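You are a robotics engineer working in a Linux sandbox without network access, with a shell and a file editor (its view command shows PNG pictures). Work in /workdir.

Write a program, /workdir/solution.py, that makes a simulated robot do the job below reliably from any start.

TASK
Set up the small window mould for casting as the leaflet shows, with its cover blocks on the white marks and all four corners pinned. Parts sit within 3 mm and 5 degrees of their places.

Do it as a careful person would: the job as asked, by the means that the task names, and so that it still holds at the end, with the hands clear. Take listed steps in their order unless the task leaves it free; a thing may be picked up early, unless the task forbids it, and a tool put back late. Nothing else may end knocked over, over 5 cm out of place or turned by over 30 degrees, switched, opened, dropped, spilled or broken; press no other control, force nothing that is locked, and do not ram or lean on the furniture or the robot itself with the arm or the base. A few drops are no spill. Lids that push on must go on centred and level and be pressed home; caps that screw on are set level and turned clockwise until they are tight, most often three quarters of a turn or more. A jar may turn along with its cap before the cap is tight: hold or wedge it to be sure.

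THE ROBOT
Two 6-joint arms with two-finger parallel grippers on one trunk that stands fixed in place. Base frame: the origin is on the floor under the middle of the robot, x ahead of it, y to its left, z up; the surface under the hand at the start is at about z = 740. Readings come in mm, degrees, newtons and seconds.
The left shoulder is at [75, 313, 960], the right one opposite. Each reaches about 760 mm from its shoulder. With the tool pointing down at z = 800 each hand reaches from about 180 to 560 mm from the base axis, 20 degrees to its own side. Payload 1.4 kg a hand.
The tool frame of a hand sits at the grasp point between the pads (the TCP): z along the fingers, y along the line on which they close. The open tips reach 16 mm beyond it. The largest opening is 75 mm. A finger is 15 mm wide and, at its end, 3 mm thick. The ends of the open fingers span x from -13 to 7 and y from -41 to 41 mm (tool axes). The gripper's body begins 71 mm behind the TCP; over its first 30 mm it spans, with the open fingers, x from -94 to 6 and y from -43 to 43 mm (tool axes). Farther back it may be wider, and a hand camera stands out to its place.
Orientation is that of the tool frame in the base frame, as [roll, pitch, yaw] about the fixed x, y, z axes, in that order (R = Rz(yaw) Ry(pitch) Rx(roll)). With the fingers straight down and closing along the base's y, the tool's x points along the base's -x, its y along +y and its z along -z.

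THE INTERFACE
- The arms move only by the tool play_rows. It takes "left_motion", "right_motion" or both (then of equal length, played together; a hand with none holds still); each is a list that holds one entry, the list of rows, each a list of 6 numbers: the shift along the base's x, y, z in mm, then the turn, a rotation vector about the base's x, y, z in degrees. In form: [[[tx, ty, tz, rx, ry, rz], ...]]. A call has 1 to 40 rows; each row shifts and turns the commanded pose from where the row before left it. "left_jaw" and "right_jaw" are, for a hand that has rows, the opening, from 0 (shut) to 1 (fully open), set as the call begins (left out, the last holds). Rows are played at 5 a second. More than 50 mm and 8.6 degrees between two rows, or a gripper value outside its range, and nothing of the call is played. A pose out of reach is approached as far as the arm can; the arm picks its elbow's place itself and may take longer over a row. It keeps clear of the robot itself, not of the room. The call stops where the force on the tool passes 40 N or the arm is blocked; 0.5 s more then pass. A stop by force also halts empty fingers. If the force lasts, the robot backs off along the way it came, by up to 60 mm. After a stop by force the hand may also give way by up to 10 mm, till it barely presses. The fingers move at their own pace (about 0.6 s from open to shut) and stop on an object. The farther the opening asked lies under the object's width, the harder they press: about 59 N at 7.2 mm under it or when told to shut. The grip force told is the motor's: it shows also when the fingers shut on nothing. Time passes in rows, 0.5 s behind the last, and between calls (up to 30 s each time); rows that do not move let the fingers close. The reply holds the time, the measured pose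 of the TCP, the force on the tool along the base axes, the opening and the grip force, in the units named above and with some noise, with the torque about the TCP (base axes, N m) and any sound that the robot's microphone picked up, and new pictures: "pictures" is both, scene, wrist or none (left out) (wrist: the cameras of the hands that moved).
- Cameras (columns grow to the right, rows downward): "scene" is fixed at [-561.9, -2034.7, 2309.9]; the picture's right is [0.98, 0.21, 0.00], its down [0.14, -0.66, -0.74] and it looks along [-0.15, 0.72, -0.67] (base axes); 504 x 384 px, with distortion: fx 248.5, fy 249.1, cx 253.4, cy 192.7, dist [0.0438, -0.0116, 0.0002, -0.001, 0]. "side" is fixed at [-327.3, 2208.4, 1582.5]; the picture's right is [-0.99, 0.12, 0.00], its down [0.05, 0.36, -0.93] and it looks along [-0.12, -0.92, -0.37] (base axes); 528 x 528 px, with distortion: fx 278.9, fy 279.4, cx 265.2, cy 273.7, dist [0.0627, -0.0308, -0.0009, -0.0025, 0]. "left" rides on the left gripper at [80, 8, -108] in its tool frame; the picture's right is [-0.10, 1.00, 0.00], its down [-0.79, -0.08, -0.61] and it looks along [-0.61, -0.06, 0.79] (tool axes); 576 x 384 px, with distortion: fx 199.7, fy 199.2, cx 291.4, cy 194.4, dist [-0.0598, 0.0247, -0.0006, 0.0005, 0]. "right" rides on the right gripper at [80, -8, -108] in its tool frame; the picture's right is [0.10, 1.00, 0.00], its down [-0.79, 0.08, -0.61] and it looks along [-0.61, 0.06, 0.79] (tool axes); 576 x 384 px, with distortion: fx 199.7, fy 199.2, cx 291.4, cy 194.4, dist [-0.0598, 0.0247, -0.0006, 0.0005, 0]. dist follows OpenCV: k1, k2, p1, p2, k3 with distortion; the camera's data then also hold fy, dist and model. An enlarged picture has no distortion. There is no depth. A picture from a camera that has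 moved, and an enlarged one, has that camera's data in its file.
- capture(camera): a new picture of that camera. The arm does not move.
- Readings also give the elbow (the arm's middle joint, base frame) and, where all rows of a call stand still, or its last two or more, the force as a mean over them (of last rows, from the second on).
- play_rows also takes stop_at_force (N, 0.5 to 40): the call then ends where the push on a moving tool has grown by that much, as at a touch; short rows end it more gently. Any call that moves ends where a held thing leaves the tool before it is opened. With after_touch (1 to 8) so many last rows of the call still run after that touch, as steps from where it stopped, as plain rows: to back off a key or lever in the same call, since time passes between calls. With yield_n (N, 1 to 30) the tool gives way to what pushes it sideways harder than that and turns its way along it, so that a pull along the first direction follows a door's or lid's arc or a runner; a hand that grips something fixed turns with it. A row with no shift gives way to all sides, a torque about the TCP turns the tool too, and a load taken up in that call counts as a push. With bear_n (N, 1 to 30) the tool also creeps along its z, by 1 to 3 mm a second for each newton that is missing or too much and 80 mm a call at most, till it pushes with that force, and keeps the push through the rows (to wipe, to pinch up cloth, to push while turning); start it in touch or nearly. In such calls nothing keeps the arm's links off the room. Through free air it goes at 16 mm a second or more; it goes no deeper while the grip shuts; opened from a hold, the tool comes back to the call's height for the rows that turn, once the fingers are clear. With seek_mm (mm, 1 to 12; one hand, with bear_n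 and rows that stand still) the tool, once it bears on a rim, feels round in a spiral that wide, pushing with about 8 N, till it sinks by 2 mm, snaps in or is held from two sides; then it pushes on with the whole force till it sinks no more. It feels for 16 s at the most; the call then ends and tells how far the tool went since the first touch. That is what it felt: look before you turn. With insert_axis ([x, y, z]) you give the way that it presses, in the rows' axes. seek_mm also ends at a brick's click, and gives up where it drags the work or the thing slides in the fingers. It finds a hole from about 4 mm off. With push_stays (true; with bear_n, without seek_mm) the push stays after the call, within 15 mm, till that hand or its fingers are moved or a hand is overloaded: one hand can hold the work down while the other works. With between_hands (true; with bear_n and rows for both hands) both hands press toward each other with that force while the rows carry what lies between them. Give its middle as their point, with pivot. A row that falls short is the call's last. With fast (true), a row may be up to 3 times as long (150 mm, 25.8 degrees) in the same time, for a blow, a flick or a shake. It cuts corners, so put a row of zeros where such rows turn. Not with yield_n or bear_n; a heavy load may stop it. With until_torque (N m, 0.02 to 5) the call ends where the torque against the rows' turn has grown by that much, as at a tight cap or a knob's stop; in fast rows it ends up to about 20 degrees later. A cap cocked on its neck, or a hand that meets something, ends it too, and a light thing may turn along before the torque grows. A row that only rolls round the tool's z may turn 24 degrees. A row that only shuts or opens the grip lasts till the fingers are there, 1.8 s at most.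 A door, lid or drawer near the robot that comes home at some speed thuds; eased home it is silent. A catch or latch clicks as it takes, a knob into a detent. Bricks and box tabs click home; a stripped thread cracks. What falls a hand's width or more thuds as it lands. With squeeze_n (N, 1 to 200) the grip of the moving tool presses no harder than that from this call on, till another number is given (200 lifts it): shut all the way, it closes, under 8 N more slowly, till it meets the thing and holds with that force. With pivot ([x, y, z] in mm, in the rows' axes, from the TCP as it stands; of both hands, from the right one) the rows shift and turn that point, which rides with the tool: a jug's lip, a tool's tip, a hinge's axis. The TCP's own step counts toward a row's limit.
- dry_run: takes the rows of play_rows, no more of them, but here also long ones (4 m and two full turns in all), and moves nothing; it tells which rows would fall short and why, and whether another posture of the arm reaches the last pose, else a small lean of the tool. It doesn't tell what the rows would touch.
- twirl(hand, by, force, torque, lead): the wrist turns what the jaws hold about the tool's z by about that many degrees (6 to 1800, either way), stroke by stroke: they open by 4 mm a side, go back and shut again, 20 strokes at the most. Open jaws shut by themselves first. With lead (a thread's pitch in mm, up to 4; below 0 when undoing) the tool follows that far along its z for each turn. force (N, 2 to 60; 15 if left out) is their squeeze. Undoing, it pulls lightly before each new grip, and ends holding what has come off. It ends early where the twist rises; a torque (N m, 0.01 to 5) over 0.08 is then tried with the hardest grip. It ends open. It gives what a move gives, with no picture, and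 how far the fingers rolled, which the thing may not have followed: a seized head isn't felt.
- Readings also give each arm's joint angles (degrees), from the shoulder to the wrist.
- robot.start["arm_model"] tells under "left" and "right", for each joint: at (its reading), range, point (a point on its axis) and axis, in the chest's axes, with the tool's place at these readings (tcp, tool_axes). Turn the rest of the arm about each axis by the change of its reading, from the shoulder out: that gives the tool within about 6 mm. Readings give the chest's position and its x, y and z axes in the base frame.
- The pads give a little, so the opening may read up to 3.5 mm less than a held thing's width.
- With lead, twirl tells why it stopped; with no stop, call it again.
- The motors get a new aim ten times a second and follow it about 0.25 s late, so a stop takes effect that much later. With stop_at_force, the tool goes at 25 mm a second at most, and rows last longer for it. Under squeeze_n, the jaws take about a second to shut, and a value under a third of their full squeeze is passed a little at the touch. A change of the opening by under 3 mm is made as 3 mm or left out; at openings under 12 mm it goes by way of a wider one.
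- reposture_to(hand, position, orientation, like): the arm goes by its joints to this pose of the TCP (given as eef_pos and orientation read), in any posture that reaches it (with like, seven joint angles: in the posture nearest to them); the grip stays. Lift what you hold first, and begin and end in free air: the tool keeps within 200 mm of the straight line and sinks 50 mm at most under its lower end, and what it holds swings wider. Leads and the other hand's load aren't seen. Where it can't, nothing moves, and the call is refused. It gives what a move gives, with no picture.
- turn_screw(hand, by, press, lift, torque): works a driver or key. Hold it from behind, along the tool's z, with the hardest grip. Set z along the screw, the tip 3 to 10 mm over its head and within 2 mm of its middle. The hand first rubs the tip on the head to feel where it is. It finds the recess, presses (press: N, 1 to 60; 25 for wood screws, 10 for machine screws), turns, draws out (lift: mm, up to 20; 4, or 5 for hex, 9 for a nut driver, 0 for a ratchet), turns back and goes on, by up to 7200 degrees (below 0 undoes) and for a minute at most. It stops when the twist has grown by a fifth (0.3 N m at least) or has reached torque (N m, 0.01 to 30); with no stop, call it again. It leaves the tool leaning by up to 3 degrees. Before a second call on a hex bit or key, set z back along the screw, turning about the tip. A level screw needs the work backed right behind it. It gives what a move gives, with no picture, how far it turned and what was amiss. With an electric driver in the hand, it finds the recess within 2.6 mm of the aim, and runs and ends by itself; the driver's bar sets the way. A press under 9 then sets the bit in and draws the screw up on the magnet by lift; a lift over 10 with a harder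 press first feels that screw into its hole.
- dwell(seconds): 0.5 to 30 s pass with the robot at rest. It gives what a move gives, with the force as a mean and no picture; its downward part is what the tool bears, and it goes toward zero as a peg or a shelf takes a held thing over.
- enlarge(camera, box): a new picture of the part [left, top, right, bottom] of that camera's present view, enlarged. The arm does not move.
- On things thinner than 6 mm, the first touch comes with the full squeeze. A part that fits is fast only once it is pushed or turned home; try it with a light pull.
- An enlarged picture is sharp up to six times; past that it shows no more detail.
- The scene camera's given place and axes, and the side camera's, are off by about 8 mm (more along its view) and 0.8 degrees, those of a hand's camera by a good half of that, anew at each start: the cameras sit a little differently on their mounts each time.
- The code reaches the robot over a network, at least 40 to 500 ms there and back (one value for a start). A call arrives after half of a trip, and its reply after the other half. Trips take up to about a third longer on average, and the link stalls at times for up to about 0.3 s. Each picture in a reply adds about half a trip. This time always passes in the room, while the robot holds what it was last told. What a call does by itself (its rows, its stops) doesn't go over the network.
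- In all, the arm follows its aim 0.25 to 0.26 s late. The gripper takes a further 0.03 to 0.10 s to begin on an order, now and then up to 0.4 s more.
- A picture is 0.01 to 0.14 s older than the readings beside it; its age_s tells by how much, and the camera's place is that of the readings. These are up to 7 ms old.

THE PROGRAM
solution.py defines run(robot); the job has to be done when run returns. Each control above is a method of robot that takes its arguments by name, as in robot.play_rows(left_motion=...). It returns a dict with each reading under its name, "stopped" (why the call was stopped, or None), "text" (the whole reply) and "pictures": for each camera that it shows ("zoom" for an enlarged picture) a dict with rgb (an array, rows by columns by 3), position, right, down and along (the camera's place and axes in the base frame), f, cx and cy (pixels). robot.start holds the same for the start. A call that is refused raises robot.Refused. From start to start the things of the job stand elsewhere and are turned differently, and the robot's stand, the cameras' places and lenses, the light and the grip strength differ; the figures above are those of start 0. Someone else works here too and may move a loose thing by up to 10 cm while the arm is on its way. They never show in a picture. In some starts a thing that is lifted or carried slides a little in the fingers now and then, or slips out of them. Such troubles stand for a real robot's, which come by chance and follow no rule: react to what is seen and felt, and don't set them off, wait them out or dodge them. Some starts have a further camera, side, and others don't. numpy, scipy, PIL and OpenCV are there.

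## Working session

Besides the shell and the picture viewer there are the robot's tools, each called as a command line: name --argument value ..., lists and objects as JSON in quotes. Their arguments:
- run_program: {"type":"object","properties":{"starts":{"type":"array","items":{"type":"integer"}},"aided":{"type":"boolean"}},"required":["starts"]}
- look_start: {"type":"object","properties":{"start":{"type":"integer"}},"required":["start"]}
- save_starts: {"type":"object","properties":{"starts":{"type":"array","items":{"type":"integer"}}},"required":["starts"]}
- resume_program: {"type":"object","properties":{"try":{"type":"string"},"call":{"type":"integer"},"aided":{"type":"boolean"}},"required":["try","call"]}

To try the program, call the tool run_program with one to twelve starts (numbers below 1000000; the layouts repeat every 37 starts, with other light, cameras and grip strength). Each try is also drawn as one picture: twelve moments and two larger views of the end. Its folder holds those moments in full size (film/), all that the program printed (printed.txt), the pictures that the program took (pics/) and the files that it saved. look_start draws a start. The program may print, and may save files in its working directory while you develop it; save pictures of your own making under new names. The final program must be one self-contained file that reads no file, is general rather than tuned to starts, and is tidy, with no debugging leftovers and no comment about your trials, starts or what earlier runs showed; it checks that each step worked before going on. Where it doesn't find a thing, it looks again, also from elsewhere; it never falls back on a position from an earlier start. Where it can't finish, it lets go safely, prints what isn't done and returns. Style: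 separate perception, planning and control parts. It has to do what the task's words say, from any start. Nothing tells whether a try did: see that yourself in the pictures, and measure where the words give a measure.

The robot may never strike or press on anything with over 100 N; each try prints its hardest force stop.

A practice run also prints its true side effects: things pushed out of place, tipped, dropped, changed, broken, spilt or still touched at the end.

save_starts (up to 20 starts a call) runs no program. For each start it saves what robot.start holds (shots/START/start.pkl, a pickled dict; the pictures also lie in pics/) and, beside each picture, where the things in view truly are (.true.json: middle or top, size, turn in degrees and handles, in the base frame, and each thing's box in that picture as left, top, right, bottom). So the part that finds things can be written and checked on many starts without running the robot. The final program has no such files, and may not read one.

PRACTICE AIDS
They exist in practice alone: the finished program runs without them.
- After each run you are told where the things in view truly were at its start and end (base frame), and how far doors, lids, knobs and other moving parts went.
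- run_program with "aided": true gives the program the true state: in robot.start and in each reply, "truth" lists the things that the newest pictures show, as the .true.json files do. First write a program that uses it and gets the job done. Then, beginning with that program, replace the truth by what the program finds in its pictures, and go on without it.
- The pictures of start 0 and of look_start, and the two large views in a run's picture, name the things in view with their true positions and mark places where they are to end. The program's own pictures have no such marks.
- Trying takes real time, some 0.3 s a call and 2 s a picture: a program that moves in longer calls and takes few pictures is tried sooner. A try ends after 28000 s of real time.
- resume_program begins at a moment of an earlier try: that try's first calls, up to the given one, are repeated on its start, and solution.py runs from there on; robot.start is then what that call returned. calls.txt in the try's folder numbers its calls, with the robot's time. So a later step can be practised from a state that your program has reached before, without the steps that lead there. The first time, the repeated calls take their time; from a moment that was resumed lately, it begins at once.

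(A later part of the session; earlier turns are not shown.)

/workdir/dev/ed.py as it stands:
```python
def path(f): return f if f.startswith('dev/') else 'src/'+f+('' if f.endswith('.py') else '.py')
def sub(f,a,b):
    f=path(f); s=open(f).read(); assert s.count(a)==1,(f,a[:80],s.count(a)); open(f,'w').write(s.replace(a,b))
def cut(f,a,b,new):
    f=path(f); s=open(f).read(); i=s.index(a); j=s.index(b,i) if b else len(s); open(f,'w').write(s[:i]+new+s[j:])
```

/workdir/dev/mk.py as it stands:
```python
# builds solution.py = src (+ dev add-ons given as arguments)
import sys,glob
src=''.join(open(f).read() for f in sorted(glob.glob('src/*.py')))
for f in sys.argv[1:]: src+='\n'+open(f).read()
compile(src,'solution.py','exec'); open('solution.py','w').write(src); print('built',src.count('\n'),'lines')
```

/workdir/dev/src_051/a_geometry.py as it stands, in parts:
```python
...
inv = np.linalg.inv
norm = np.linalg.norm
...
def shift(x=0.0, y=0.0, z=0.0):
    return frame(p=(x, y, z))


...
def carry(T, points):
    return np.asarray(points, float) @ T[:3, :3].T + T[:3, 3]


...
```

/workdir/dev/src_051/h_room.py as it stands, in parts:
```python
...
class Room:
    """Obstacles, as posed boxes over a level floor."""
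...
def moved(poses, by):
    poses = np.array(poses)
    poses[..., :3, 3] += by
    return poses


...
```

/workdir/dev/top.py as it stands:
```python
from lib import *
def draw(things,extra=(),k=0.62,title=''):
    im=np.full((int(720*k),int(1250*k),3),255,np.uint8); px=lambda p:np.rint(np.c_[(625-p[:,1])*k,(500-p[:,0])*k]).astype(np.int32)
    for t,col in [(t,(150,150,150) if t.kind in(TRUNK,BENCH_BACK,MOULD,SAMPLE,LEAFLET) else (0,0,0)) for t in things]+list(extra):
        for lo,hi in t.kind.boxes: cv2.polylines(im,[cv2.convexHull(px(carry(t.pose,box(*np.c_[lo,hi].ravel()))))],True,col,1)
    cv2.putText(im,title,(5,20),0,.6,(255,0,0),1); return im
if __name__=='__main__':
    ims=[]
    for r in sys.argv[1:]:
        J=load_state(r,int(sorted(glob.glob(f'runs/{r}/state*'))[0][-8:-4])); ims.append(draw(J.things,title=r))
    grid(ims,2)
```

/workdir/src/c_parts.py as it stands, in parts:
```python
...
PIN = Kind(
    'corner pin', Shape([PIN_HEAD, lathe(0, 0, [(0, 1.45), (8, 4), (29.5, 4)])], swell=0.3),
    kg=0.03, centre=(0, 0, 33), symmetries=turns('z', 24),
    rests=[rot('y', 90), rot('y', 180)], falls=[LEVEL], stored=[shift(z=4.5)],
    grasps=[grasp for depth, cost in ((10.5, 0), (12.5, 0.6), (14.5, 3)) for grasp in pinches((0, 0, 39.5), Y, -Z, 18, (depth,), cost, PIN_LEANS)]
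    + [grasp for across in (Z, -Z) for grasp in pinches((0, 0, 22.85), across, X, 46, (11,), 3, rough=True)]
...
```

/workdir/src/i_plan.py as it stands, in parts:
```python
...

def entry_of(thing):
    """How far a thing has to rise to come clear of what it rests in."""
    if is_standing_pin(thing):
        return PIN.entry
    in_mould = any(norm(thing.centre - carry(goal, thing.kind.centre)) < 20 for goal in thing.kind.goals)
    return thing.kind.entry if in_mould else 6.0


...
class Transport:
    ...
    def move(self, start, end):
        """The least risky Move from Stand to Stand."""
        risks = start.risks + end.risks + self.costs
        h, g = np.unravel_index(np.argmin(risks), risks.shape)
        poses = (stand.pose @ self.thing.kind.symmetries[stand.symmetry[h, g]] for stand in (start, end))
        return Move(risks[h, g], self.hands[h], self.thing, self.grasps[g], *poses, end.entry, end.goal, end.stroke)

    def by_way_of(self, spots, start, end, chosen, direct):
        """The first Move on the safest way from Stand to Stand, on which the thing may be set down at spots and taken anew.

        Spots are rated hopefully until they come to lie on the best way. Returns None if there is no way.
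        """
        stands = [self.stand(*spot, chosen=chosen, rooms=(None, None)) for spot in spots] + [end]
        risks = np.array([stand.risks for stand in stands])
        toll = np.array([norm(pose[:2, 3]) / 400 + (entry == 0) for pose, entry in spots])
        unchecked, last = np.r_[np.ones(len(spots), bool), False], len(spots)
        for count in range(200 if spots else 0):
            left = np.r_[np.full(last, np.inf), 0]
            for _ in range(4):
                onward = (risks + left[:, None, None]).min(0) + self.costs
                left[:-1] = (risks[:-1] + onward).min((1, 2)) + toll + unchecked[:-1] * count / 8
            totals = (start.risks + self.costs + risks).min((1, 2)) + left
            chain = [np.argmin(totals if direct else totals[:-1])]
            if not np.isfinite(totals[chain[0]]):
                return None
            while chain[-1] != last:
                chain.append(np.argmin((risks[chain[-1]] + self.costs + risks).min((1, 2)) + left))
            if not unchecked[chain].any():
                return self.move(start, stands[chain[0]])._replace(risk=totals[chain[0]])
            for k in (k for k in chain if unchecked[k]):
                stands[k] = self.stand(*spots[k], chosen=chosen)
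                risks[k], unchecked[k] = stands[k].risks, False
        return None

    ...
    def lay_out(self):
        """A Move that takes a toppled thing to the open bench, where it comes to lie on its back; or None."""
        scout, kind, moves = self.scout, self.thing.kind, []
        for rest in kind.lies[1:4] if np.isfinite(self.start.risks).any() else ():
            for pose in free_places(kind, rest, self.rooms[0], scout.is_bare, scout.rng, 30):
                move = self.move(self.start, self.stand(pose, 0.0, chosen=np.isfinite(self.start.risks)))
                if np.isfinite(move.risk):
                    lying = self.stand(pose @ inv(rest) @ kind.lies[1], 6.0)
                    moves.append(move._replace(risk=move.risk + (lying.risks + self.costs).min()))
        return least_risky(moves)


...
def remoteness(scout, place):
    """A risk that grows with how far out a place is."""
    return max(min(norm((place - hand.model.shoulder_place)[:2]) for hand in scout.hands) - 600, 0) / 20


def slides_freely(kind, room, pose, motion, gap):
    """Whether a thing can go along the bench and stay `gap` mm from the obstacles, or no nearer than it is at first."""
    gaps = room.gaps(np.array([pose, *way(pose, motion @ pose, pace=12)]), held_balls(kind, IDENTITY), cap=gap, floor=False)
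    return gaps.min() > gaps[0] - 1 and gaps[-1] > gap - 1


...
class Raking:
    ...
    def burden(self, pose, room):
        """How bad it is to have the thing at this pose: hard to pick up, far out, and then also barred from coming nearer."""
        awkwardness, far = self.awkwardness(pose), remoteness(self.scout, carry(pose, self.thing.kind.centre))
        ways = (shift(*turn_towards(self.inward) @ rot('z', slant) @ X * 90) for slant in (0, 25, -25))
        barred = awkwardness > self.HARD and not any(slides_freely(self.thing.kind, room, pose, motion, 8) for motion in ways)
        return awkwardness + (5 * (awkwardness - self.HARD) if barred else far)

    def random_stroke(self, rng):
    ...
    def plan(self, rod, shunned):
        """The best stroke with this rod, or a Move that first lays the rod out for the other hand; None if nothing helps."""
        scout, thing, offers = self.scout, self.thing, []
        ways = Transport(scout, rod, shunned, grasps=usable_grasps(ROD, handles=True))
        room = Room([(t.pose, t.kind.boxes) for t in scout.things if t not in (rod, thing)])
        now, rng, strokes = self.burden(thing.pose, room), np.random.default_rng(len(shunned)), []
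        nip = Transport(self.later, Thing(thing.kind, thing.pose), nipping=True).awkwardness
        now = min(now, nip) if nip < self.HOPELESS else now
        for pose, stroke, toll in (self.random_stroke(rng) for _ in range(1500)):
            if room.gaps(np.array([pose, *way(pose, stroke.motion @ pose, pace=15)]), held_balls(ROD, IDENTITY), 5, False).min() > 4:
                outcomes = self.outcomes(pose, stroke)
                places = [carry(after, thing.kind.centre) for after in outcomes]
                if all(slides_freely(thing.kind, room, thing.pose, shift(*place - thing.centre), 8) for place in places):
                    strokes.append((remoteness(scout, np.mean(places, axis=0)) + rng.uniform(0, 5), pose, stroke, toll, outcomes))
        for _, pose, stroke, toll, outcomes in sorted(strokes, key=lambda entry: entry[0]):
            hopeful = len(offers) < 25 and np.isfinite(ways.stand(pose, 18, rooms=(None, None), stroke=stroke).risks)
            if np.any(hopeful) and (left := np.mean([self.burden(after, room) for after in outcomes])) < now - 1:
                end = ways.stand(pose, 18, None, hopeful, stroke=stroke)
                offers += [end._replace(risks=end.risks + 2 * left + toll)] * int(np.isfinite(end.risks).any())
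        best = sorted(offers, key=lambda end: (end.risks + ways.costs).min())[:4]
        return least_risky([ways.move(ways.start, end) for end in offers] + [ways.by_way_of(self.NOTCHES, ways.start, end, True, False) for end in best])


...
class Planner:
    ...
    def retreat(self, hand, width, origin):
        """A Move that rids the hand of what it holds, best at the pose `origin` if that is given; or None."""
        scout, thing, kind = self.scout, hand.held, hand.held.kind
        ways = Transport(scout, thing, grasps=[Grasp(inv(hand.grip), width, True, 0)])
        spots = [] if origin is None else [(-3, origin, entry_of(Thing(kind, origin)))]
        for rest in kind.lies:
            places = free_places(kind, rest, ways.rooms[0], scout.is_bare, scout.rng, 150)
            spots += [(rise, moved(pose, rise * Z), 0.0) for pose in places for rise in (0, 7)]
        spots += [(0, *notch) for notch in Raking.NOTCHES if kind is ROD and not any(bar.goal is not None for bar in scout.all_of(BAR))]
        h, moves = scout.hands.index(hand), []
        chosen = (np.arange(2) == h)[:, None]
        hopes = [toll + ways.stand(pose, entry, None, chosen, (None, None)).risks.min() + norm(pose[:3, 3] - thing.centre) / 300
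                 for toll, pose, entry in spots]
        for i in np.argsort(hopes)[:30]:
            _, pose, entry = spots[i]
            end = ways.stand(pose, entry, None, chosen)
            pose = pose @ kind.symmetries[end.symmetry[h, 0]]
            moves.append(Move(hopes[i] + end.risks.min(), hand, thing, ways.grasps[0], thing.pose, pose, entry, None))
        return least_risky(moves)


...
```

```bash
cd /workdir && cat src/l_job.py
```

```text
# ============================================================================ the job: moving the parts

def is_slanting(tool):
    """Whether the hand's camera looks so flatly along the bench that it can't tell how far away a thing is."""
    return tool[2, 2] * 0.8 - tool[2, 0] * 0.6 > -0.4


class Worker(Scout):
    """Carries out Moves, and measures by sight before, during and after each."""

    def __init__(self, robot):
        super().__init__(robot)
        self.move = None

    def inspect(self, hand, thing):
        """Looks closely at a thing; at both ends of a long one, to learn where it lies along its length and which way round."""
        self.take_turn(hand)
        kind = thing.kind
        for _ in range(3):
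            before, axes = thing.centre, rot('z', yaw_of(thing.pose))
            cov = spread_of((15 if kind.shape.endless else 3, 3, 0.3, 0.3, 0.3, 6 if kind.small else 2), axes)
            cov = self.sight(self.look_at(hand, thing), thing, cov, None if kind.small else rival_poses(thing, (0, -12, 12, -25, 25)))
            if doubt(cov) < 4 and norm(thing.centre - before) < 8:
                return

    def widest_jaw(self, hand, thing, tool, width):
        """The widest useful opening with which the fingers come to and go from this pose."""
        room, near = self.room(hand, thing), np.array([tool @ shift(z=-lead) for lead in (0, LEAD / 2, LEAD)])
        gaps = {jaw: room.gaps(near, hand_balls(jaw)).min() for jaw in width + JAW_PLAY + np.array([0, 4, 9])}
        return max(jaw for jaw, gap in gaps.items() if gap > min(gaps[width + JAW_PLAY], 5) - 0.5)

    def approach(self, move, ready):
        """Takes the hand to the pose `ready`, measures the thing from there and returns the tool's pose on it."""
        hand, thing = move.hand, move.thing
        self.go(hand, hand.joints(hand.within_reach(ready)))
        hand.settle(ready, tries=1)
        shot = self.look(hand, thing.features if thing.kind.small else ())
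        if thing.kind.small:
            cov = spread_of((0.8 if is_slanting(ready) else 3, 3, 0.3, 0.3, 0.3, 8), turn_towards(thing.centre - shot.camera[:3, 3]))
        else:
            cov = spread_of((1, 3, 0.3, 0.3, 0.3, 1), rot('z', yaw_of(thing.pose)))
        self.sight(shot, thing, cov)
        hand.believe(shot.camera)
        return thing.pose @ move.grasp.tool

    def take_hold(self, move):
        """Closes the fingers on the thing. Returns the tool's pose."""
        hand, thing, grasp = move.hand, move.thing, move.grasp
        jaw = self.widest_jaw(hand, thing, move.start @ grasp.tool, grasp.width)
        hand.set_jaw(jaw)
        tool = self.approach(move, move.start @ grasp.tool @ shift(z=-LEAD))
        hand.settle(tool @ shift(z=-0.7 * LEAD), tolerance=1.5, tries=2)
        hand.glide(way(tool @ shift(z=-0.7 * LEAD), tool))
        bias = hand.bias
        if thing.kind.small and norm(step(hand.tool, tool)[:3]) > 1.3 and norm(hand.settle(tool, 1.1, 3)[:3]) > 1.5:
            hand.set_jaw(grasp.width + 3.5)
            hand.glide(tool[None])
        hand.bias = bias
        if not hand.close_on(thing, grasp):
            self.let_go(hand, jaw)
            raise Missing(thing)
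        return tool

    def pick(self, move):
        hand, tool = move.hand, self.take_hold(move)
        if self.other(hand).held:
            return self.take_over(hand, tool)
        lift = np.array([tool] * 3 + list(way(tool, shift(z=entry_of(move.thing) + HOVER) @ tool)))
        hand.glide(lift, hand.weight * np.maximum(1 - np.arange(1, len(lift) + 1) / 4, 0), rest=4)

    def drag(self, move):
        """Slides a thing over the bench, which bears its weight, and lets go once the arm no longer pulls."""
        hand, tool = move.hand, self.take_hold(move)
        try:
            end = move.stroke.motion @ tool
            hand.glide(way(tool, end, pace=3), hand.weight, rest=5)
            lag = step(hand.tools(hand.q, hand.weight), end)[:3] * (1, 1, 0)
            hand.glide(way(end, moved(end, lag.clip(-15, 15))), hand.weight, rest=5)
            hand.glide(hand.tools(hand.q, hand.weight)[None], hand.weight, rest=5)
        finally:
            pose = hand.tools(hand.q, hand.weight) @ hand.grip
            self.let_go(hand, hand.opening + 2 * JAW_PLAY)
            move.thing.pose = flat(*pose[:2, 3], TABLE, yaw_of(pose))
        self.identify(move.thing)

    def rake(self, move):
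        """Sets the held rod's end down behind a small thing and draws that along the bench."""
        hand, pushed, before = move.hand, move.stroke.pushed, move.stroke.pushed.centre
        tools = way_along(move, hand.grip)
        self.arrive(hand, tools[0])
        shot = self.look(hand, pushed.features)
        with contextlib.suppress(Missing):
            self.sight(shot, pushed, spread_of((0.8, 3, 0.3, 0.3, 0.3, 8), turn_towards(before - shot.camera[:3, 3])))
            hand.believe(shot.camera)
        tools = moved(tools, (pushed.centre - before) * (1, 1, 0))
        hand.settle(tools[0], tolerance=1.5, tries=2)
        hand.glide(way(*tools, pace=3), rest=4)
        pushed.pose = move.stroke.motion @ pushed.pose

    def take_over(self, hand, tool):
        """Shifts the weight of what both hands hold to this one, and takes the other away."""
        giver = self.other(hand)
        last, shares = giver.tool, np.linspace(0, hand.weight, 5)
        hand.glide(np.array([tool] * 5), shares[::-1], rest=3)
        giver.glide(np.array([last] * 5), shares, rest=3)
        self.let_go(giver, giver.opening + 2 * JAW_PLAY)
        self.park(giver)

    def sight_held(self, shot, hand, cov, starts=None):
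        """Measures what the hand holds, which may have slid or turned between the pads. Returns None if that fails."""
        thing = hand.held
        with contextlib.suppress(Missing):
            return self.sight(shot, thing, cov, starts, least=0.75)
        with contextlib.suppress(Missing):
            return self.sight(shot, thing, 2 * cov, slipped_poses(thing, hand.tool) if thing.kind.small else starts, least=0.58)

    def size_up(self, hand, slack):
        """Measures how the held thing sits in the fingers, with the other camera too if the hand's own is not enough.

        slack scales how far it may have slid.
        """
        thing, other = hand.held, self.other(hand)
        shot = self.look(hand, thing.features if thing.kind.small else ())
        if thing.kind.shape.endless:
            return
        A, camera_cov, shot.cov = adjoint(shift(*-thing.centre) @ shot.camera), shot.cov, np.zeros((6, 6))
        prior = slack ** 2 * spread_of((1.3, 0.6, 1.6, 1, 2, 1) if thing.kind.small else (4, 1, 3, 1.5, 4, 1.5), hand.tool[:3, :3])
        own = self.sight_held(shot, hand, prior)
        cov = (prior if own is None else own) + A @ camera_cov @ A.T
        if doubt(cov) > 0.9 + 0.5 * thing.kind.small or slack > 1.5 or norm(step(hand.tool @ hand.grip, thing.pose)) > 6:
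            hand.grip = inv(hand.tool) @ thing.pose
            shot, cov = self.look_at(other, thing, cov, (300, 430), 70), 1.5 * cov + spread_of([0.5 * slack] * 6)
            others = self.sight_held(shot, hand, cov, rival_poses(thing, (0, -8, 8), turned=False))
            self.park(other)
            if others is None and own is None:
                raise Trouble(f'a {thing.kind.name} sits wrongly in the fingers')
        hand.grip = inv(hand.tool) @ thing.pose

    def arrive(self, hand, pose):
        self.go(hand, hand.joints(hand.within_reach(pose)))
        if norm(hand.settle(pose, tolerance=1.5, tries=2)[:3]) > 16:
            hand.adrift = True
            raise Trouble(f'something holds up the {hand.side} hand')

    def lookout(self, hand, hover):
        """A tool pose, if possible `hover` itself, from which nothing hides a small held thing from the hand's camera."""
        back, kind = -hover[:3, 2], hand.held.kind
        poses = np.array([hover] + [moved(hover, unit(heading) * length) for length in (20, 40, 65) for heading in (Z, Z + back, back)])
        free = hand.reaches(poses, 3) & (self.room(hand).gaps(poses, self.balls(hand)) > 8)
        for pose in [hover, *poses[free]] if kind.small else ():
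            eye, points = carry(pose, hand.model.seat[:3, 3]), carry(pose @ hand.grip, kind.outline)
            if not any(t.kind.shape.hides(carry(inv(t.pose), eye), carry(inv(t.pose), points), 3).any()
                       for t in self.things if t is not hand.held):
                return pose
        return hover

    def tools_for(self, hand, poses):
        """The tool poses that take the held thing through these poses, ending higher if the fingers would touch down first."""
        tools, room, balls = poses @ inv(hand.grip), self.room(hand), hand_balls(hand.opening)
        for rise in np.arange(0, 15 if hand.held.kind is PIN else 5):
            ends = np.array([tools[0], shift(z=rise) @ tools[-1]])
            if room.gaps(ends, balls).min() > -0.5 and hand.reaches(ends).all():
                return np.array([*tools[:-1], ends[1]])
        raise Trouble(f'a {hand.held.kind.name} has slid too far in the fingers')

    def put(self, move):
        """Sets the held thing down. A part that has to be pressed home is let go only once it is seated."""
        hand, thing, kind = move.hand, move.thing, move.thing.kind
        poses, press = way_in(move, self.things), kind.press if move.goal is not None else min(kind.press, 1)
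        for attempt in range(4):
            hover = lookout = poses[0] @ inv(hand.grip)
            if move.goal is not None:
                lookout = self.lookout(hand, hover)
                self.arrive(hand, lookout)
                self.size_up(hand, 1 + 0.6 * attempt)
            tools = poses @ inv(hand.grip) if move.goal is None else self.tools_for(hand, poses)
            if move.goal is None or lookout is not hover:
                self.arrive(hand, tools[0])
                self.look(hand)
            hand.settle(tools[0], tries=3)
            seated = self.thread(hand, tools[-1], poses[-1]) if kind is PIN and move.goal is not None else self.lower(hand, tools, press)
            if seated or move.goal is None or (attempt and not press):
                break
            hand.glide(way(hand.tool, tools[0]), rest=4)
        else:
            raise Trouble(f'a {kind.name} does not go into its place')
        thing.pose = poses[-1]
        self.let_go(hand, self.widest_jaw(hand, thing, tools[-1], move.grasp.width))

    def thread(self, hand, last, seated):
        """Dips the point of a held pin lightly into its hole and, if it went in, presses it on to the tool pose `last`.

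        Tells whether the pin is then about as deep as its pose `seated`.
        """
        above, dipped = (shift(z=PIN.entry + height) @ seated @ inv(hand.grip) for height in (5, -12))
        hand.settle(above, tolerance=0.8, tries=3)
        hand.glide(way(above, dipped, pace=1.5), rest=7)
        if hand.tool[2, 3] > dipped[2, 3] + 7:
            return False
        with contextlib.suppress(Trouble):
            for press in (PIN.press, 2.2 * PIN.press):
                if self.lower(hand, np.array([hand.tool, last]), press) or hand.tool[2, 3] < last[2, 3] + 2.2:
                    return True
        return hand.tool[2, 3] < last[2, 3] + 7

    def lower(self, hand, tools, press):
        """Takes the held thing down through the tool poses. Tells whether it got there."""
        if not press:
            hand.glide(way(*tools[:-1], shift(z=1) @ tools[-1]), rest=3)
            bias = hand.bias
            seated = hand.settle(shift(z=1) @ tools[-1], tries=4)[2] > -2.5
            hand.bias = hand.bias if seated else bias
            return seated
        hand.glide(way(*tools, pace=2), rest=6)
        hand.glide(np.array([tools[-1]] * 6), np.linspace(0, hand.weight + press, 6))
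        seated = hand.tools(hand.q, hand.weight + press)[2, 3] < tools[-1][2, 3] + 2.5
        hand.glide(np.array([tools[-1]] * 4), np.linspace(hand.weight + press, hand.weight * seated, 4), rest=3)
        return seated

    def leeway(self, hand, poses):
        """For each pose, how far the hand's controller is from halting it before the trunk; very negative out of reach."""
        gaps, reached = np.full(len(poses), -99.0), hand.reaches(poses)
        gaps[reached] = body_gaps(hand.side, hand.joints(poses)[reached], hand_balls(hand.opening), 10)
        return gaps

    def let_go(self, hand, jaw):
        hand.held = None
        hand.set_jaw(jaw)
        tool, back = hand.tool, -hand.tool[:3, 2]
        ways = [way(tool, moved(tool, LEAD * heading), pace=3.5) for heading in (back, unit(Z + back), Z)]
        poses = max(ways, key=lambda poses: min(self.leeway(hand, poses[-1:])[0], 0))
        hand.glide(poses, rest=4, dither=np.linspace(0.3, 1.2, len(poses)))

    def check(self, hand, thing, rise, close_by=False):
        """Measures a thing where it should rest; it may stand higher by about `rise`."""
        cov = spread_of((2.5, 2.5, rise, 0.7, 0.7, 5) if thing.kind.small else (2.5, 2.5, rise, rise / 2, rise / 2, 0.7))
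        if thing.kind.small and close_by:
            with contextlib.suppress(Missing):
                cov = self.sight(self.look(hand, thing.features), thing, cov, least=0.7)
        for _ in range(2):
            if doubt(cov) > 0.9:
                cov = self.sight(self.look_at(hand, thing, cov), thing, cov, least=0.6 if thing.kind.small else 0.45)

    def carry_out(self, move):
        thing = move.thing
        self.take_turn(move.hand)
        thing.pose, thing.goal, self.move = move.start, None, move
        if move.stroke and not move.stroke.pushed:
            return self.drag(move)
        self.pick(move)
        if move.stroke:
            return self.rake(move)
        if move.onward:
            self.go(move.hand, move.hand.joints(move.end @ inv(move.hand.grip)))
            move.hand.settle(move.end @ inv(move.hand.grip), tolerance=1.5, tries=3)
            self.size_up(move.hand, 1)
            move = move.onward
            self.pick(move._replace(start=thing.pose))
            self.move = move._replace(start=move.end)
        self.put(move)
        if move.grasp.rough:
            self.identify(thing)
        else:
            self.check(move.hand, thing, 1.5 if move.entry and not thing.kind.shape.endless else 0.3, close_by=True)


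class Job(Worker):
    """Builds up the mould in the leaflet's order, and sets right what goes wrong on the way."""

    MOST_SETBACKS = 18

    def __init__(self, robot):
        super().__init__(robot)
        self.planner, self.lost, self.doubtful = Planner(self), [], []
        self.setbacks = collections.Counter()

    def due_kind(self):
        return next((kind for kind in STEPS if self.open_goals(kind)), None)

    def lose(self, thing):
        if thing in self.things and not any(hand.held is thing for hand in self.hands):
            self.things.remove(thing)
            self.lost.append(thing)
            self.phantoms.append(thing)

    def doubt_around(self, place, reach):
        """Notes the loosely seated parts that something at this place may have shifted."""
        self.doubtful += [t for t in self.things if t.goal is not None and not t.kind.press and t not in self.doubtful
                          and norm(carry(t.pose, t.kind.outline)[:, :2] - place[:2], axis=1).min() < reach]

    def judge(self, thing, goal, strict):
        """Books the thing as in its place if it is near enough, else as bound for it."""
        distance, angle = thing.misfit(goal)
        good = distance < (2.0 if strict else 2.7) and angle < (3.0 if strict else 4.2)
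        if thing.kind is PIN:
            good = distance < 5 and angle < 8 and thing.pose[2, 3] < goal[2, 3] + (2.5 if strict else 3.5)
        thing.goal, thing.bound_for = goal if good else None, goal
        return good

    def back_off(self, hand):
        """Takes a hand that was stopped a little way into the open, and takes up its position anew."""
        balls, tool, room = self.balls(hand), hand.tool, self.room(hand)
        ways = [way(tool, shift(*25 * heading) @ tool) for heading in (Z, -tool[:3, 2], unit(Z + X), unit(Z - X), unit(Z + Y), unit(Z - Y), X)]
        luck = self.rng.uniform(0, 1 + 4 * hand.halts, len(ways))
        merits = [np.minimum(room.gaps(poses, balls, cap=10), self.leeway(hand, poses)).mean() for poses in ways] + luck
        hand.halts += 1
        hand.glide(ways[np.argmax(merits)], rest=3, dither=0)
        hand.resync()

    def free_hands(self):
        """Brings both hands, empty, into free air. What a hand still holds is set down, best where it came from."""
        for hand in self.hands:
            if hand.held and not hand.still_holds():
                thing, hand.held = hand.held, None
                self.lose(thing)
                self.doubt_around(thing.centre, thing.kind.radius + 60)
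            if hand.adrift:
                self.doubt_around(hand.tool[:3, 3], 60)
                self.back_off(hand)
        for hand in sorted((hand for hand in self.hands if hand.held), key=lambda hand: hand is self.move.hand):
            if self.other(hand).held:
                self.let_go(hand, hand.opening + 2 * JAW_PLAY)
                continue
            self.take_turn(hand)
            origin, self.move = self.move.start, self.move._replace(start=None)
            move = self.planner.retreat(hand, self.move.grasp.width, origin)
            if move is None:
                self.abandon(hand)
            else:
                self.put(move)
                self.identify(move.thing)

    def abandon(self, hand):
        """Lets go of what is held where it is, as low as it can be put."""
        thing, poses = hand.held, way(hand.tool, shift(z=-400) @ hand.tool, pace=4)
        free = (self.room(hand).gaps(poses, self.balls(hand)) > 0) & hand.reaches(poses)
        if free[0]:
            hand.glide(poses[np.logical_and.accumulate(free)], rest=4)
        self.let_go(hand, hand.opening + 2 * JAW_PLAY)
        self.lose(thing)
        self.doubt_around(thing.centre, thing.kind.radius + 60)

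    def book_finds(self):
        """Books the loose parts of the due kind that turn out to be in an open place."""
        kind = self.due_kind()
        for thing in (thing for thing in self.all_of(kind) if thing.goal is None):
            goal = min(self.open_goals(kind), key=lambda goal: thing.misfit(goal)[0])
            if thing.misfit(goal)[0] < 5 and thing.bound_for is None:
                self.judge(thing, goal, strict=True)

    def recheck(self, thing):
        """Looks at a placed part again. It counts as shifted or missing only if both hands' cameras say so."""
        goal, booked, (near, far) = thing.goal, thing.pose, self.nearest_hands(thing.centre)
        self.take_turn(near)
        with contextlib.suppress(Missing):
            self.check(near, thing, 0.3)
            if self.judge(thing, goal, strict=False):
                return
        self.take_turn(far)
        cov = spread_of((2.5, 2.5, 0.3, 0.3, 0.3, 3 if thing.kind.small else 0.7))
        shot = self.look_at(far, thing, cov)
        if shot is None:
            self.take_turn(near)
            shot = self.look_at(near, thing, cov)
        self.sight(shot, thing, cov, [thing.pose, booked], least=0.55)
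        self.judge(thing, goal, strict=False)

    def review(self):
        """Looks for what is lost, and again at what may have shifted."""
        while self.lost:
            last = self.lost.pop()
            self.things = [thing for thing in self.things if thing is not last]
            self.search_near(last)
            self.book_finds()
        while self.doubtful:
            thing = self.doubtful.pop()
            if thing.goal is not None and thing in self.things:
                self.recheck(thing)

    def advance(self, kind):
        """Makes one move towards filling the goals of this kind."""
        loose = [thing for thing in self.all_of(kind) if thing.goal is None]
        if not loose:
            self.setbacks[kind] += 3
            if not self.recover(self.survey({}, True), kind):
                self.phantoms.clear()
            return self.book_finds()
        move = self.planner.next_move(kind)
        if move and (not move.thing.kind.small or is_slanting(move.start @ move.grasp.tool)):
            if move.stroke and move.stroke.pushed:
                self.identify(move.stroke.pushed)
            self.inspect(move.hand, move.thing)
            move = self.planner.next_move(kind, move.thing)
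        if move is None:
            self.setbacks[kind] += 2
            for thing in loose:
                self.lose(thing)
            raise Trouble(f'no {kind.name} can be taken to its place')
        if move.stroke:
            self.setbacks[kind] += 0.25
            self.planner.unrakable.clear()
            self.lost += [move.stroke.pushed] * bool(move.stroke.pushed)
        self.carry_out(move)
        if move.goal is not None and not self.judge(move.thing, move.goal, strict=self.setbacks[kind] < 2):
            raise Trouble(f'a {kind.name} is off its place')
        if move.thing.kind is ROD and not move.stroke:
            self.doubt_around(move.thing.centre, 100)

    def work(self):
        """Goes on until all is done or one step has had too many setbacks."""
        for _ in range(120):
            try:
                self.free_hands()
                self.review()
                self.move = None
                if self.due_kind() is None:
                    return
                self.advance(self.due_kind())
            except Trouble as trouble:
                print(trouble)
                self.setbacks[self.due_kind()] += 1
                if isinstance(trouble, Missing):
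                    self.lose(trouble.thing)
                if self.move:
                    self.planner.shunned.append(self.move)
            if self.setbacks[self.due_kind()] > self.MOST_SETBACKS:
                return

    def leave(self):
        """Lets go of what is still held, and takes the hands clear."""
        with contextlib.suppress(Trouble):
            self.free_hands()
        for hand in self.hands:
            with contextlib.suppress(Trouble):
                if hand.held:
                    self.abandon(hand)
        for hand in self.hands:
            with contextlib.suppress(Trouble):
                self.park(hand)


def finish(job):
    job.work()
    job.leave()
    for kind in STEPS:
        if job.open_goals(kind):
            print(f'Not done: {len(job.open_goals(kind))} of {len(kind.goals)} x {kind.name}')


def run(robot):
    job = Job(robot)
    try:
        job.start_up()
    except Trouble as trouble:
        print(f'Not done: nothing is set up, as {trouble}')
        job.leave()
    else:
        finish(job)
```

```bash
cd /workdir && export OMP_NUM_THREADS=1 && time K=P python dev/rk.py 051_start69 051_start52 && cat dev/t15.py dev/t16.py
```

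```text
051_start69 c=[23, -2]
   corner pin [280. 235.] a8.8 nip8.8 NONE
   corner pin [338. 195.] a9.0 nip9.5 NONE
051_start52 c=[-14, 5]
   corner pin [318. 152.] ax[-1.   0.1] a9.0 nip10.8 left r35 len57 lean36 tilt12 x-10 -> [313. 106.] a9.0 13s
   corner pin [331. 298.] ax[-1.   0.1] a9.0 nipinf left r34 len106 lean50 tilt27 x-10 -> [326. 203.] a9.0 39s
   rod right to [  0. -22.] r30 82s
   corner pin [326. 203.] ax[-1.   0.1] a9.0 nip12.3 left r26 len40 lean65 tilt10 x97 -> [297. 205.] a4.8 76s
   corner pin [313. 106.] a9.0 nip12.4 NONE
import sys; sys.path.insert(0,'dev')
from lib import *
r,x,y=sys.argv[1],*map(float,sys.argv[2:4])
J=load_state(r,int(sorted(glob.glob(f'runs/{r}/state*'))[0][-8:-4]))
t=min(J.all_of(PIN),key=lambda t:norm(t.centre[:2]-(x,y))); R=Raking(J,t); print(t.centre,t.pose[:2,2],J.hands[0].model.shoulder_place,J.hands[0].model.offset,[p.centre[:2].round() for p in J.all_of(PIN)])
shank=[g for depth in (10.5,13) for g in pinches((0,0,14),Y,-Z,8,(depth,),2.5,range(-180,180,6),rough=True) if clears(PIN,g)]
ys=np.arange(400,100,-20); print('    ',' '.join('%7d'%v for v in ys))
for X0 in range(360,240,-15):
    row=''
    for Y0 in ys:
        p=Thing(PIN,moved(t.pose,(X0,Y0,t.centre[2])-t.centre))
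        row+=' %3.1f/%3.1f'%(min(Transport(R.later,p).awkwardness,9.9),min(Transport(R.later,p,grasps=shank).awkwardness,9.9))
    print(X0,row.replace('9.9',' - '),flush=True)
import sys; sys.path.insert(0,'dev')
from lib import *
r,x,y=sys.argv[1],*map(float,sys.argv[2:4])
J=load_state(r,int(sorted(glob.glob(f'runs/{r}/state*'))[0][-8:-4]))
for t,g in zip(J.all_of(BLOCK),BLOCK.goals): t.pose=g; t.goal=g
thing=min(J.all_of(PIN),key=lambda t:norm(t.centre[:2]-(x,y))); R=Raking(J,thing); rod=J.all_of(ROD)[0]
ways = Transport(J, rod, [], grasps=usable_grasps(ROD, handles=True)); print('start',ways.start.risks.min(1))
room = Room([(t.pose, t.kind.boxes) for t in J.things if t not in (rod, thing)]); rng=np.random.default_rng(0); print('now',R.burden(thing.pose,room))
C=collections.Counter(); out=[]
for pose, stroke, toll in (R.random_stroke(rng) for _ in range(1500)):
    if room.gaps(np.array([pose, *way(pose, stroke.motion @ pose, pace=15)]), held_balls(ROD, IDENTITY), 5, False).min() > 4:
        C['rod free']+=1
        if np.isfinite(ways.stand(pose, 18, rooms=(None, None), stroke=stroke).risks).any():
            C['hopeful']+=1
            o=R.outcomes(pose,stroke); places=[carry(a,PIN.centre) for a in o]; ok=[slides_freely(PIN, room, thing.pose, shift(*p - thing.centre), 8) for p in places]
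            C['free%d'%sum(ok)]+=1
            if len(out)<22 and sum(ok)>=int(os.environ.get('N',0)) and np.isfinite(ways.stand(pose,18,stroke=stroke).risks).any(): out.append(1); print(stroke.motion[:2,3].round(),[p[:2].round() for p in places],np.array(ok)*1,np.array([R.burden(a,room) for a in o]).round())
print(C)
real	4m17.786s
user	4m17.329s
sys	0m0.421s
```

View /workdir/pics/mont.png

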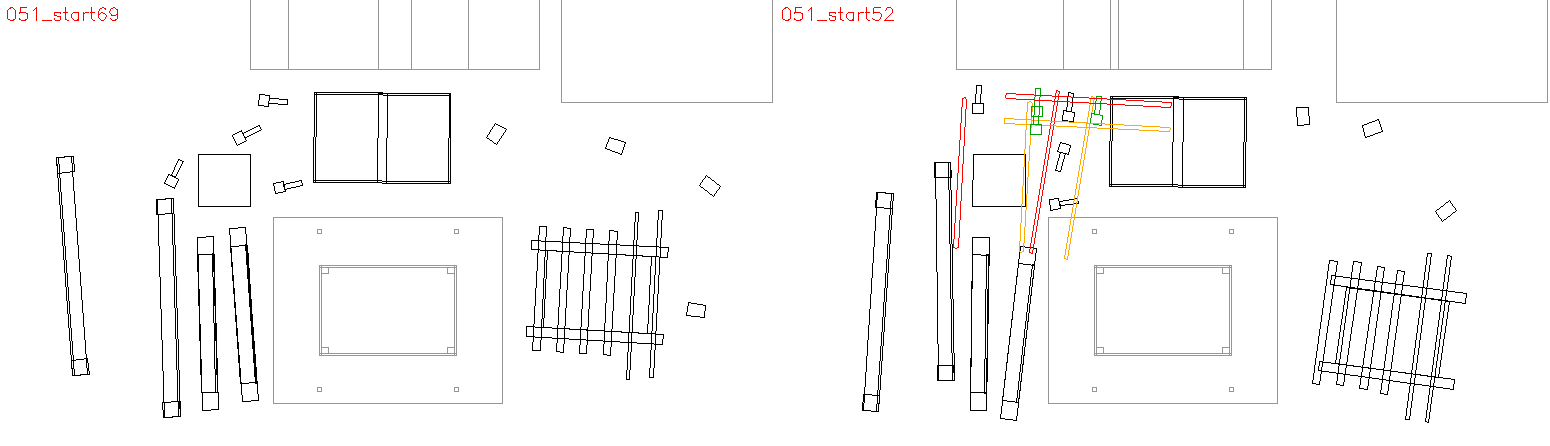

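```bash
cd /workdir && export OMP_NUM_THREADS=1 && cat > dev/ee.py <<'EOF'
from ed import *
sub('i_plan',"""        return awkwardness + (5 * (awkwardness - self.HARD) if barred else far)
""","""        return awkwardness + 2 * (awkwardness == self.HOPELESS) + (3 * (awkwardness - self.HARD) if barred else far)
""")
sub('i_plan',"""        room = Room([(t.pose, t.kind.boxes) for t in scout.things if t not in (rod, thing)])
        now, rng, strokes = self.burden(thing.pose, room), np.random.default_rng(len(shunned)), []
""","""        room = Room([(t.pose, t.kind.boxes) for t in scout.things if t not in (rod, thing)])
        firm = Room([(t.pose, t.kind.boxes) for t in scout.things if t not in (rod, thing) and t.kind is not PIN])
        now, rng, strokes = self.burden(thing.pose, firm), np.random.default_rng(len(shunned)), []
""")
sub('i_plan',"""                places = [carry(after, thing.kind.centre) for after in outcomes]
                if all(slides_freely(thing.kind, room, thing.pose, shift(*place - thing.centre), 8) for place in places):
                    strokes.append((remoteness(scout, np.mean(places, axis=0)) + rng.uniform(0, 5), pose, stroke, toll, outcomes))
""","""                motions = [after @ inv(thing.pose) for after in outcomes]
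                if all(slides_freely(thing.kind, firm, thing.pose, motion, 8) for motion in motions):
                    toll += 2 * sum(not slides_freely(thing.kind, room, thing.pose, motion, 8) for motion in motions)
                    far = np.mean([remoteness(scout, carry(motion, thing.centre)) for motion in motions])
                    strokes.append((far + rng.uniform(0, 3), pose, stroke, toll, outcomes))
""".replace("[after @ inv(thing.pose) for after in outcomes]","[shift(*carry(after, thing.kind.centre) - thing.centre) for after in outcomes]"))
sub('i_plan',"self.burden(after, room) for after","self.burden(after, firm) for after")
sub('i_plan',"""        toll = np.array([norm(pose[:2, 3]) / 400 + (entry == 0) for pose, entry in spots])
""","""        toll = np.array([norm(pose[:2, 3]) / 400 + brink_risk(pose) + (entry == 0) for pose, entry in spots])
""")
sub('i_plan','''def entry_of(thing):''','''def brink_risk(pose):
    """A risk that grows towards the bench's near edge, over which a thing that slips would fall."""
    return max(-110 - pose[0, 3], 0) / 15


def entry_of(thing):''')
sub('i_plan',"""(rise, moved(pose, rise * Z), 0.0) for pose""","""(rise + brink_risk(pose), moved(pose, rise * Z), 0.0) for pose""")
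sub('i_plan',"""move._replace(risk=move.risk + (lying.risks + self.costs).min())""","""move._replace(risk=move.risk + brink_risk(pose) + (lying.risks + self.costs).min())""")
EOF
python dev/ee.py && python dev/mk.py dev/hooks.py && time K=P python dev/rk.py 051_start69 051_start52
```

```text
built 3110 lines
051_start69 c=[23, -2]
   rod right to [  0. -22.] r31 25s
   corner pin [338. 195.] ax[0.1 1. ] a9.0 nip9.5 left r27 len65 lean37 tilt11 x-6 -> [259. 201.] a5.9 20s
   corner pin [259. 201.] a5.9 nip5.9 NONE
   corner pin [280. 235.] a8.8 nip8.8 NONE
051_start52 c=[-14, 5]
   corner pin [318. 152.] ax[-1.   0.1] a9.0 nip10.8 left r37 len47 lean59 tilt9 x101 -> [281. 156.] a9.0 16s
   corner pin [331. 298.] ax[-1.   0.1] a9.0 nipinf left r36 len106 lean50 tilt27 x-10 -> [326. 203.] a9.0 44s
   rod right to [  0. -22.] r33 24s
   corner pin [326. 203.] ax[-1.   0.1] a9.0 nip12.3 left r29 len41 lean63 tilt24 x-0 -> [296. 205.] a5.1 16s
   corner pin [281. 156.] a9.0 nip6.5 NONE
real	2m49.137s
user	2m48.745s
sys	0m0.344s
```

View /workdir/pics/mont.png

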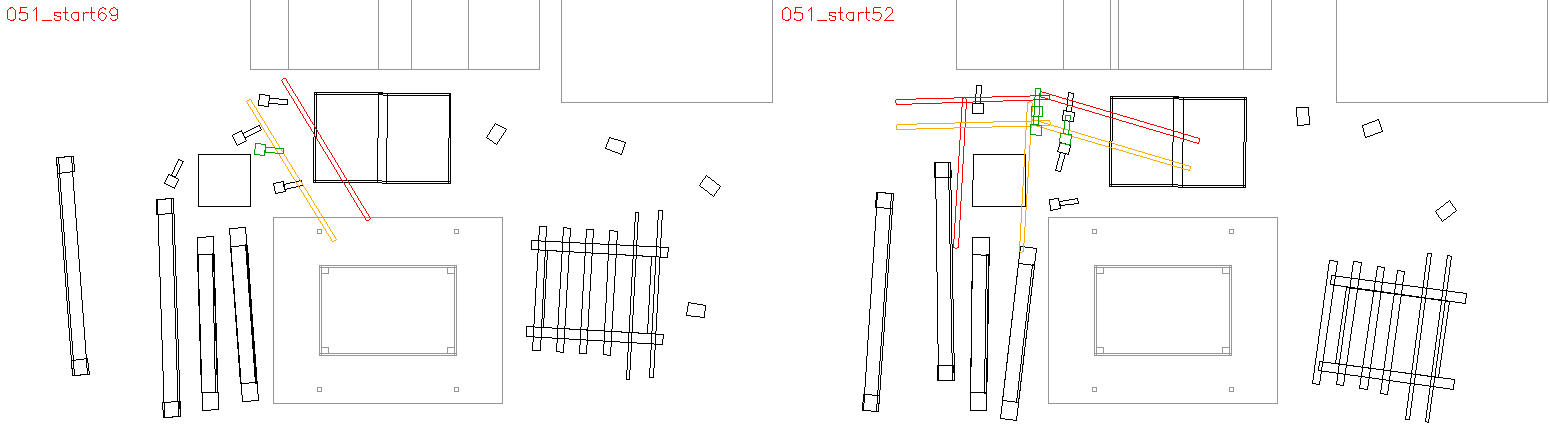

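```bash
cd /workdir && for r in runs/051_* runs/050_*; do echo $r $(stat -c '%y' $r/log.txt | cut -c12-19) $(ls $r/state* | head -1 | xargs stat -c '%y' | cut -c12-19) $(wc -l < $r/calls.txt) $(tail -1 $r/log.txt | cut -c1-80); done; cat dev/hooks.py | head -70
```

```text
runs/051_start115 19:02:46 18:30:35 1067 wall {'reposture_to': 1, 'nreposture_to': 4, 'play_rows': 1155, 'nplay_rows': 74
runs/051_start164 19:31:22 18:30:21 1174 wall {'reposture_to': 1, 'nreposture_to': 2, 'play_rows': 1368, 'nplay_rows': 73
runs/051_start38 19:15:54 18:29:54 1290 wall {'reposture_to': 1, 'nreposture_to': 4, 'play_rows': 1451, 'nplay_rows': 87
runs/051_start40 19:10:49 18:30:48 1029 wall {'reposture_to': 1, 'nreposture_to': 3, 'play_rows': 1117, 'nplay_rows': 67
runs/051_start41 19:20:58 18:29:53 920 wall {'reposture_to': 1, 'nreposture_to': 3, 'play_rows': 947, 'nplay_rows': 570
runs/051_start42 19:14:12 18:30:33 1282 wall {'reposture_to': 1, 'nreposture_to': 4, 'play_rows': 1375, 'nplay_rows': 87
runs/051_start52 19:45:29 18:30:49 1842 wall {'reposture_to': 1, 'nreposture_to': 3, 'play_rows': 2030, 'nplay_rows': 12
runs/051_start53 19:24:54 18:29:52 1338 wall {'reposture_to': 0, 'nreposture_to': 2, 'play_rows': 1440, 'nplay_rows': 85
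runs/051_start62 19:09:55 18:30:28 1183 wall {'reposture_to': 1, 'nreposture_to': 2, 'play_rows': 1377, 'nplay_rows': 84
runs/051_start66 19:24:45 18:30:32 1379 wall {'reposture_to': 0, 'nreposture_to': 2, 'play_rows': 1548, 'nplay_rows': 96
runs/051_start69 19:20:04 18:30:49 1277 wall {'reposture_to': 3, 'nreposture_to': 7, 'play_rows': 1404, 'nplay_rows': 83
runs/051_start71 19:27:35 18:30:46 1328 wall {'reposture_to': 2, 'nreposture_to': 7, 'play_rows': 1377, 'nplay_rows': 85
runs/050_start111 17:25:06 16:47:40 1288 wall {'reposture_to': 2, 'nreposture_to': 4, 'play_rows': 1708, 'nplay_rows': 87
runs/050_start113 17:18:49 16:48:15 1002 wall {'reposture_to': 1, 'nreposture_to': 3, 'play_rows': 1407, 'nplay_rows': 67
runs/050_start114 17:21:46 16:48:27 1129 wall {'reposture_to': 1, 'nreposture_to': 4, 'play_rows': 1526, 'nplay_rows': 75
runs/050_start115 17:30:07 16:48:29 1530 wall {'reposture_to': 1, 'nreposture_to': 2, 'play_rows': 1854, 'nplay_rows': 10
runs/050_start116 17:20:17 16:47:31 1091 wall {'reposture_to': 1, 'nreposture_to': 2, 'play_rows': 1504, 'nplay_rows': 74
runs/050_start117 17:17:15 16:48:27 1060 wall {'reposture_to': 1, 'nreposture_to': 3, 'play_rows': 1378, 'nplay_rows': 72
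runs/050_start118 17:15:45 16:48:25 920 wall {'reposture_to': 1, 'nreposture_to': 2, 'play_rows': 1308, 'nplay_rows': 61
runs/050_start120 17:19:34 16:48:14 1066 wall {'reposture_to': 1, 'nreposture_to': 3, 'play_rows': 1446, 'nplay_rows': 73
runs/050_start122 17:22:10 16:48:31 1207 wall {'reposture_to': 1, 'nreposture_to': 2, 'play_rows': 1584, 'nplay_rows': 83
runs/050_start127 17:00:34 16:47:56 358 wall {'reposture_to': 1, 'nreposture_to': 2, 'play_rows': 581, 'nplay_rows': 241
runs/050_start137 17:15:48 16:47:53 936 wall {'reposture_to': 1, 'nreposture_to': 2, 'play_rows': 1302, 'nplay_rows': 63
runs/050_start143 17:34:04 16:47:26 1540 wall {'reposture_to': 1, 'nreposture_to': 3, 'play_rows': 2116, 'nplay_rows': 10

import pickle,contextlib,time,traceback,sys
cv2.setNumThreads(1); np.set_printoptions(precision=1,suppress=True,linewidth=200)
WALL=collections.Counter(); DATA=[]; JOB=[None]; SPY=[None]; WORLD=[None]
TN={'cover block':'cover block','ribbed rod':'ribbed rod','grille bar':'short grille bar','core frame':'core frame','long wall':'long mould wall','short wall':'short mould wall','corner pin':'corner pin','bar rest':'bar rest','pin block':'pin block'}
def pack(p): return {k:(cv2.imencode('.jpg',np.ascontiguousarray(v[:,:,::-1]),[1,97])[1] if k=='rgb' else v) for k,v in p.items()}
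class Spy:
    def __init__(s,r): s.r=r; s.start=r.start; s.Refused=r.Refused; s.n=0; s.t=0; s.pics=[]; s.truth=r.start.get('truth'); s.world(s.truth)
    def world(s,truth):
        for t in truth or []:
            if t['name']=='mould pallet' and WORLD[0] is None: WORLD[0]=inv(flat(*t['centre'][:2],745,wrap(t['yaw']+90,180)))
    def __getattr__(s,name):
        def call(**k):
            w=time.time(); out=getattr(s.r,name)(**k); key=name+'P'*bool(k.get('pictures')); WALL[key]+=time.time()-w; WALL['n'+key]+=1; s.n+=1; s.t=out.get('t',s.t)
            if out.get('stopped'): print('STOP',s.n,out['stopped'])
            for l in out['text'].split('\n'):
                if 'out of reach' in l or 'short by' in l: print('SHORTROW',s.n,l[:400],[(h,out[h+'_eef_pos'],out[h+'_joint angles']) for h in SIDES if l.startswith(h)])
            snd=[l for l in out['text'].split('\n') if 'sound' in l.lower() or 'heard' in l.lower()]
            if snd: print('SOUND',s.n,snd)
            if k.get('pictures'): s.pics=[]; s.truth=out.get('truth'); s.world(s.truth)
            s.pics+=list((out.get('pictures') or {}).values()); s.last=out
            return out
        return call
def terr(thing):
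    T=[t for t in SPY[0].truth or [] if t['name']==TN.get(thing.kind.name)]
    if not T or WORLD[0] is None: return ''
    c=carry(thing.pose,(thing.kind.shape.corners.min(0)+thing.kind.shape.corners.max(0))/2)
    t=min(T,key=lambda t:norm(carry(WORLD[0],t['centre'])-c)); return f" err{c-carry(WORLD[0],t['centre'])} yaw{wrap(yaw_of(thing.pose)-t['yaw']-yaw_of(WORLD[0]),180):.0f} tilt{t['tilt']}"
def state(): return [(t.kind.name,t.pose,t.goal is not None) for t in JOB[0].things]
def hook(owner,name):
    def deco(f):
        old=getattr(owner,name) if owner else globals()[name]
        new=lambda *a,**k: f(old,*a,**k)
        setattr(owner,name,new) if owner else globals().__setitem__(name,new)
    return deco
@hook(Hand,'shoot')
def _(old,self,focus=()):
    shot=old(self,focus); shot.n=self.robot.n
    shot.rec=dict(n=self.robot.n,side=self.side,q=self.q,opening=self.opening,pics=[pack(p) for p in self.robot.pics],truth=self.robot.truth,camera0=shot.camera,cov0=shot.cov,seat=self.model.seat,
                  held=self.held and (self.held.kind.name,self.grip),things=state(),measures=[])
    DATA.append(shot.rec); return shot
CALLS=[]
@hook(Hand,'_read')
def _(old,self,reply):
    out=old(self,reply)
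    if hasattr(self,'aim'): CALLS.append(dict(n=self.robot.n,side=self.side,by=[f.name for f in traceback.extract_stack(limit=9) if f.name not in('_','<lambda>')],q=self.q,aim=backward(self.side,self.aim),bias=self.bias,load=self.load(self.q),tool=self.tool,force=reply[self.side+'_wrist_force'],opening=self.opening))
    return out
ROUTES=[]
@hook(Hand,'travel')
def _(old,self,qs,gaps,rest=3): ROUTES.append(dict(n=self.robot.n,side=self.side,tools=self.tools(qs).astype(np.float32),gaps=gaps,held=self.held and self.held.kind.name)); return old(self,qs,gaps,rest)
@hook(Scout,'__init__')
def _(old,self,robot): JOB[0]=self; old(self,robot)
@hook(Scout,'look')
def _(old,self,hand,focus=()):
    shot=old(self,hand,focus); shot.rec.update(camera=shot.camera,cov=shot.cov,fixed=shot.fixed,hands=[(p,m) for _,p,m in shot.hands],things=state())
    if self.floor<0: print(f'    look {shot.n} {hand.side[0]} '+(f"fix{untwist(inv(shot.rec['camera0'])@shot.camera)}" if shot.fixed else 'free'))
    return shot
@hook(None,'measure')
def _(old,shot,thing,things,cov,starts=None):
    before,c0=thing.pose,thing.centre; cam=shot.camera; scov=shot.cov; fit,cov2=old(shot,thing,things,cov,starts)
    shot.rec['measures'].append(dict(index=things.index(thing),before=before,after=thing.pose,cov=cov,starts=starts,camera=cam,camera2=shot.camera,scov=scov))
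    print(f'      measure n{fit.count} sup{fit.support:.2f} sc{fit.score:.0f} d{np.r_[thing.centre-c0,step(before,thing.pose)[3:]]} sig{np.sqrt(np.diag(cov2))[:3]} cam{carry(shot.camera@inv(cam),c0)-c0}'+terr(thing)); return fit,cov2
@hook(Hand,'settle')
def _(old,self,*a,**k):
    n=self.robot.n; miss=old(self,*a,**k); print(f'    settle {self.robot.n} x{self.robot.n-n} {miss}'); return miss
@hook(None,'find_things')
def _(old,chart,kind,things,count,fallen=False,phantoms=()):
    F=old(chart,kind,things,count,fallen,phantoms)
    print(f'  stock {kind.name}',[(*t.centre[:2].round(),*np.round(t.dev,2)) for t in F].__repr__().replace('np.float64','').replace('np.float32',''),'FALLEN' if fallen else '' if len(F)>=count else 'SHORT'); return F
@hook(Scout,'identify')
```

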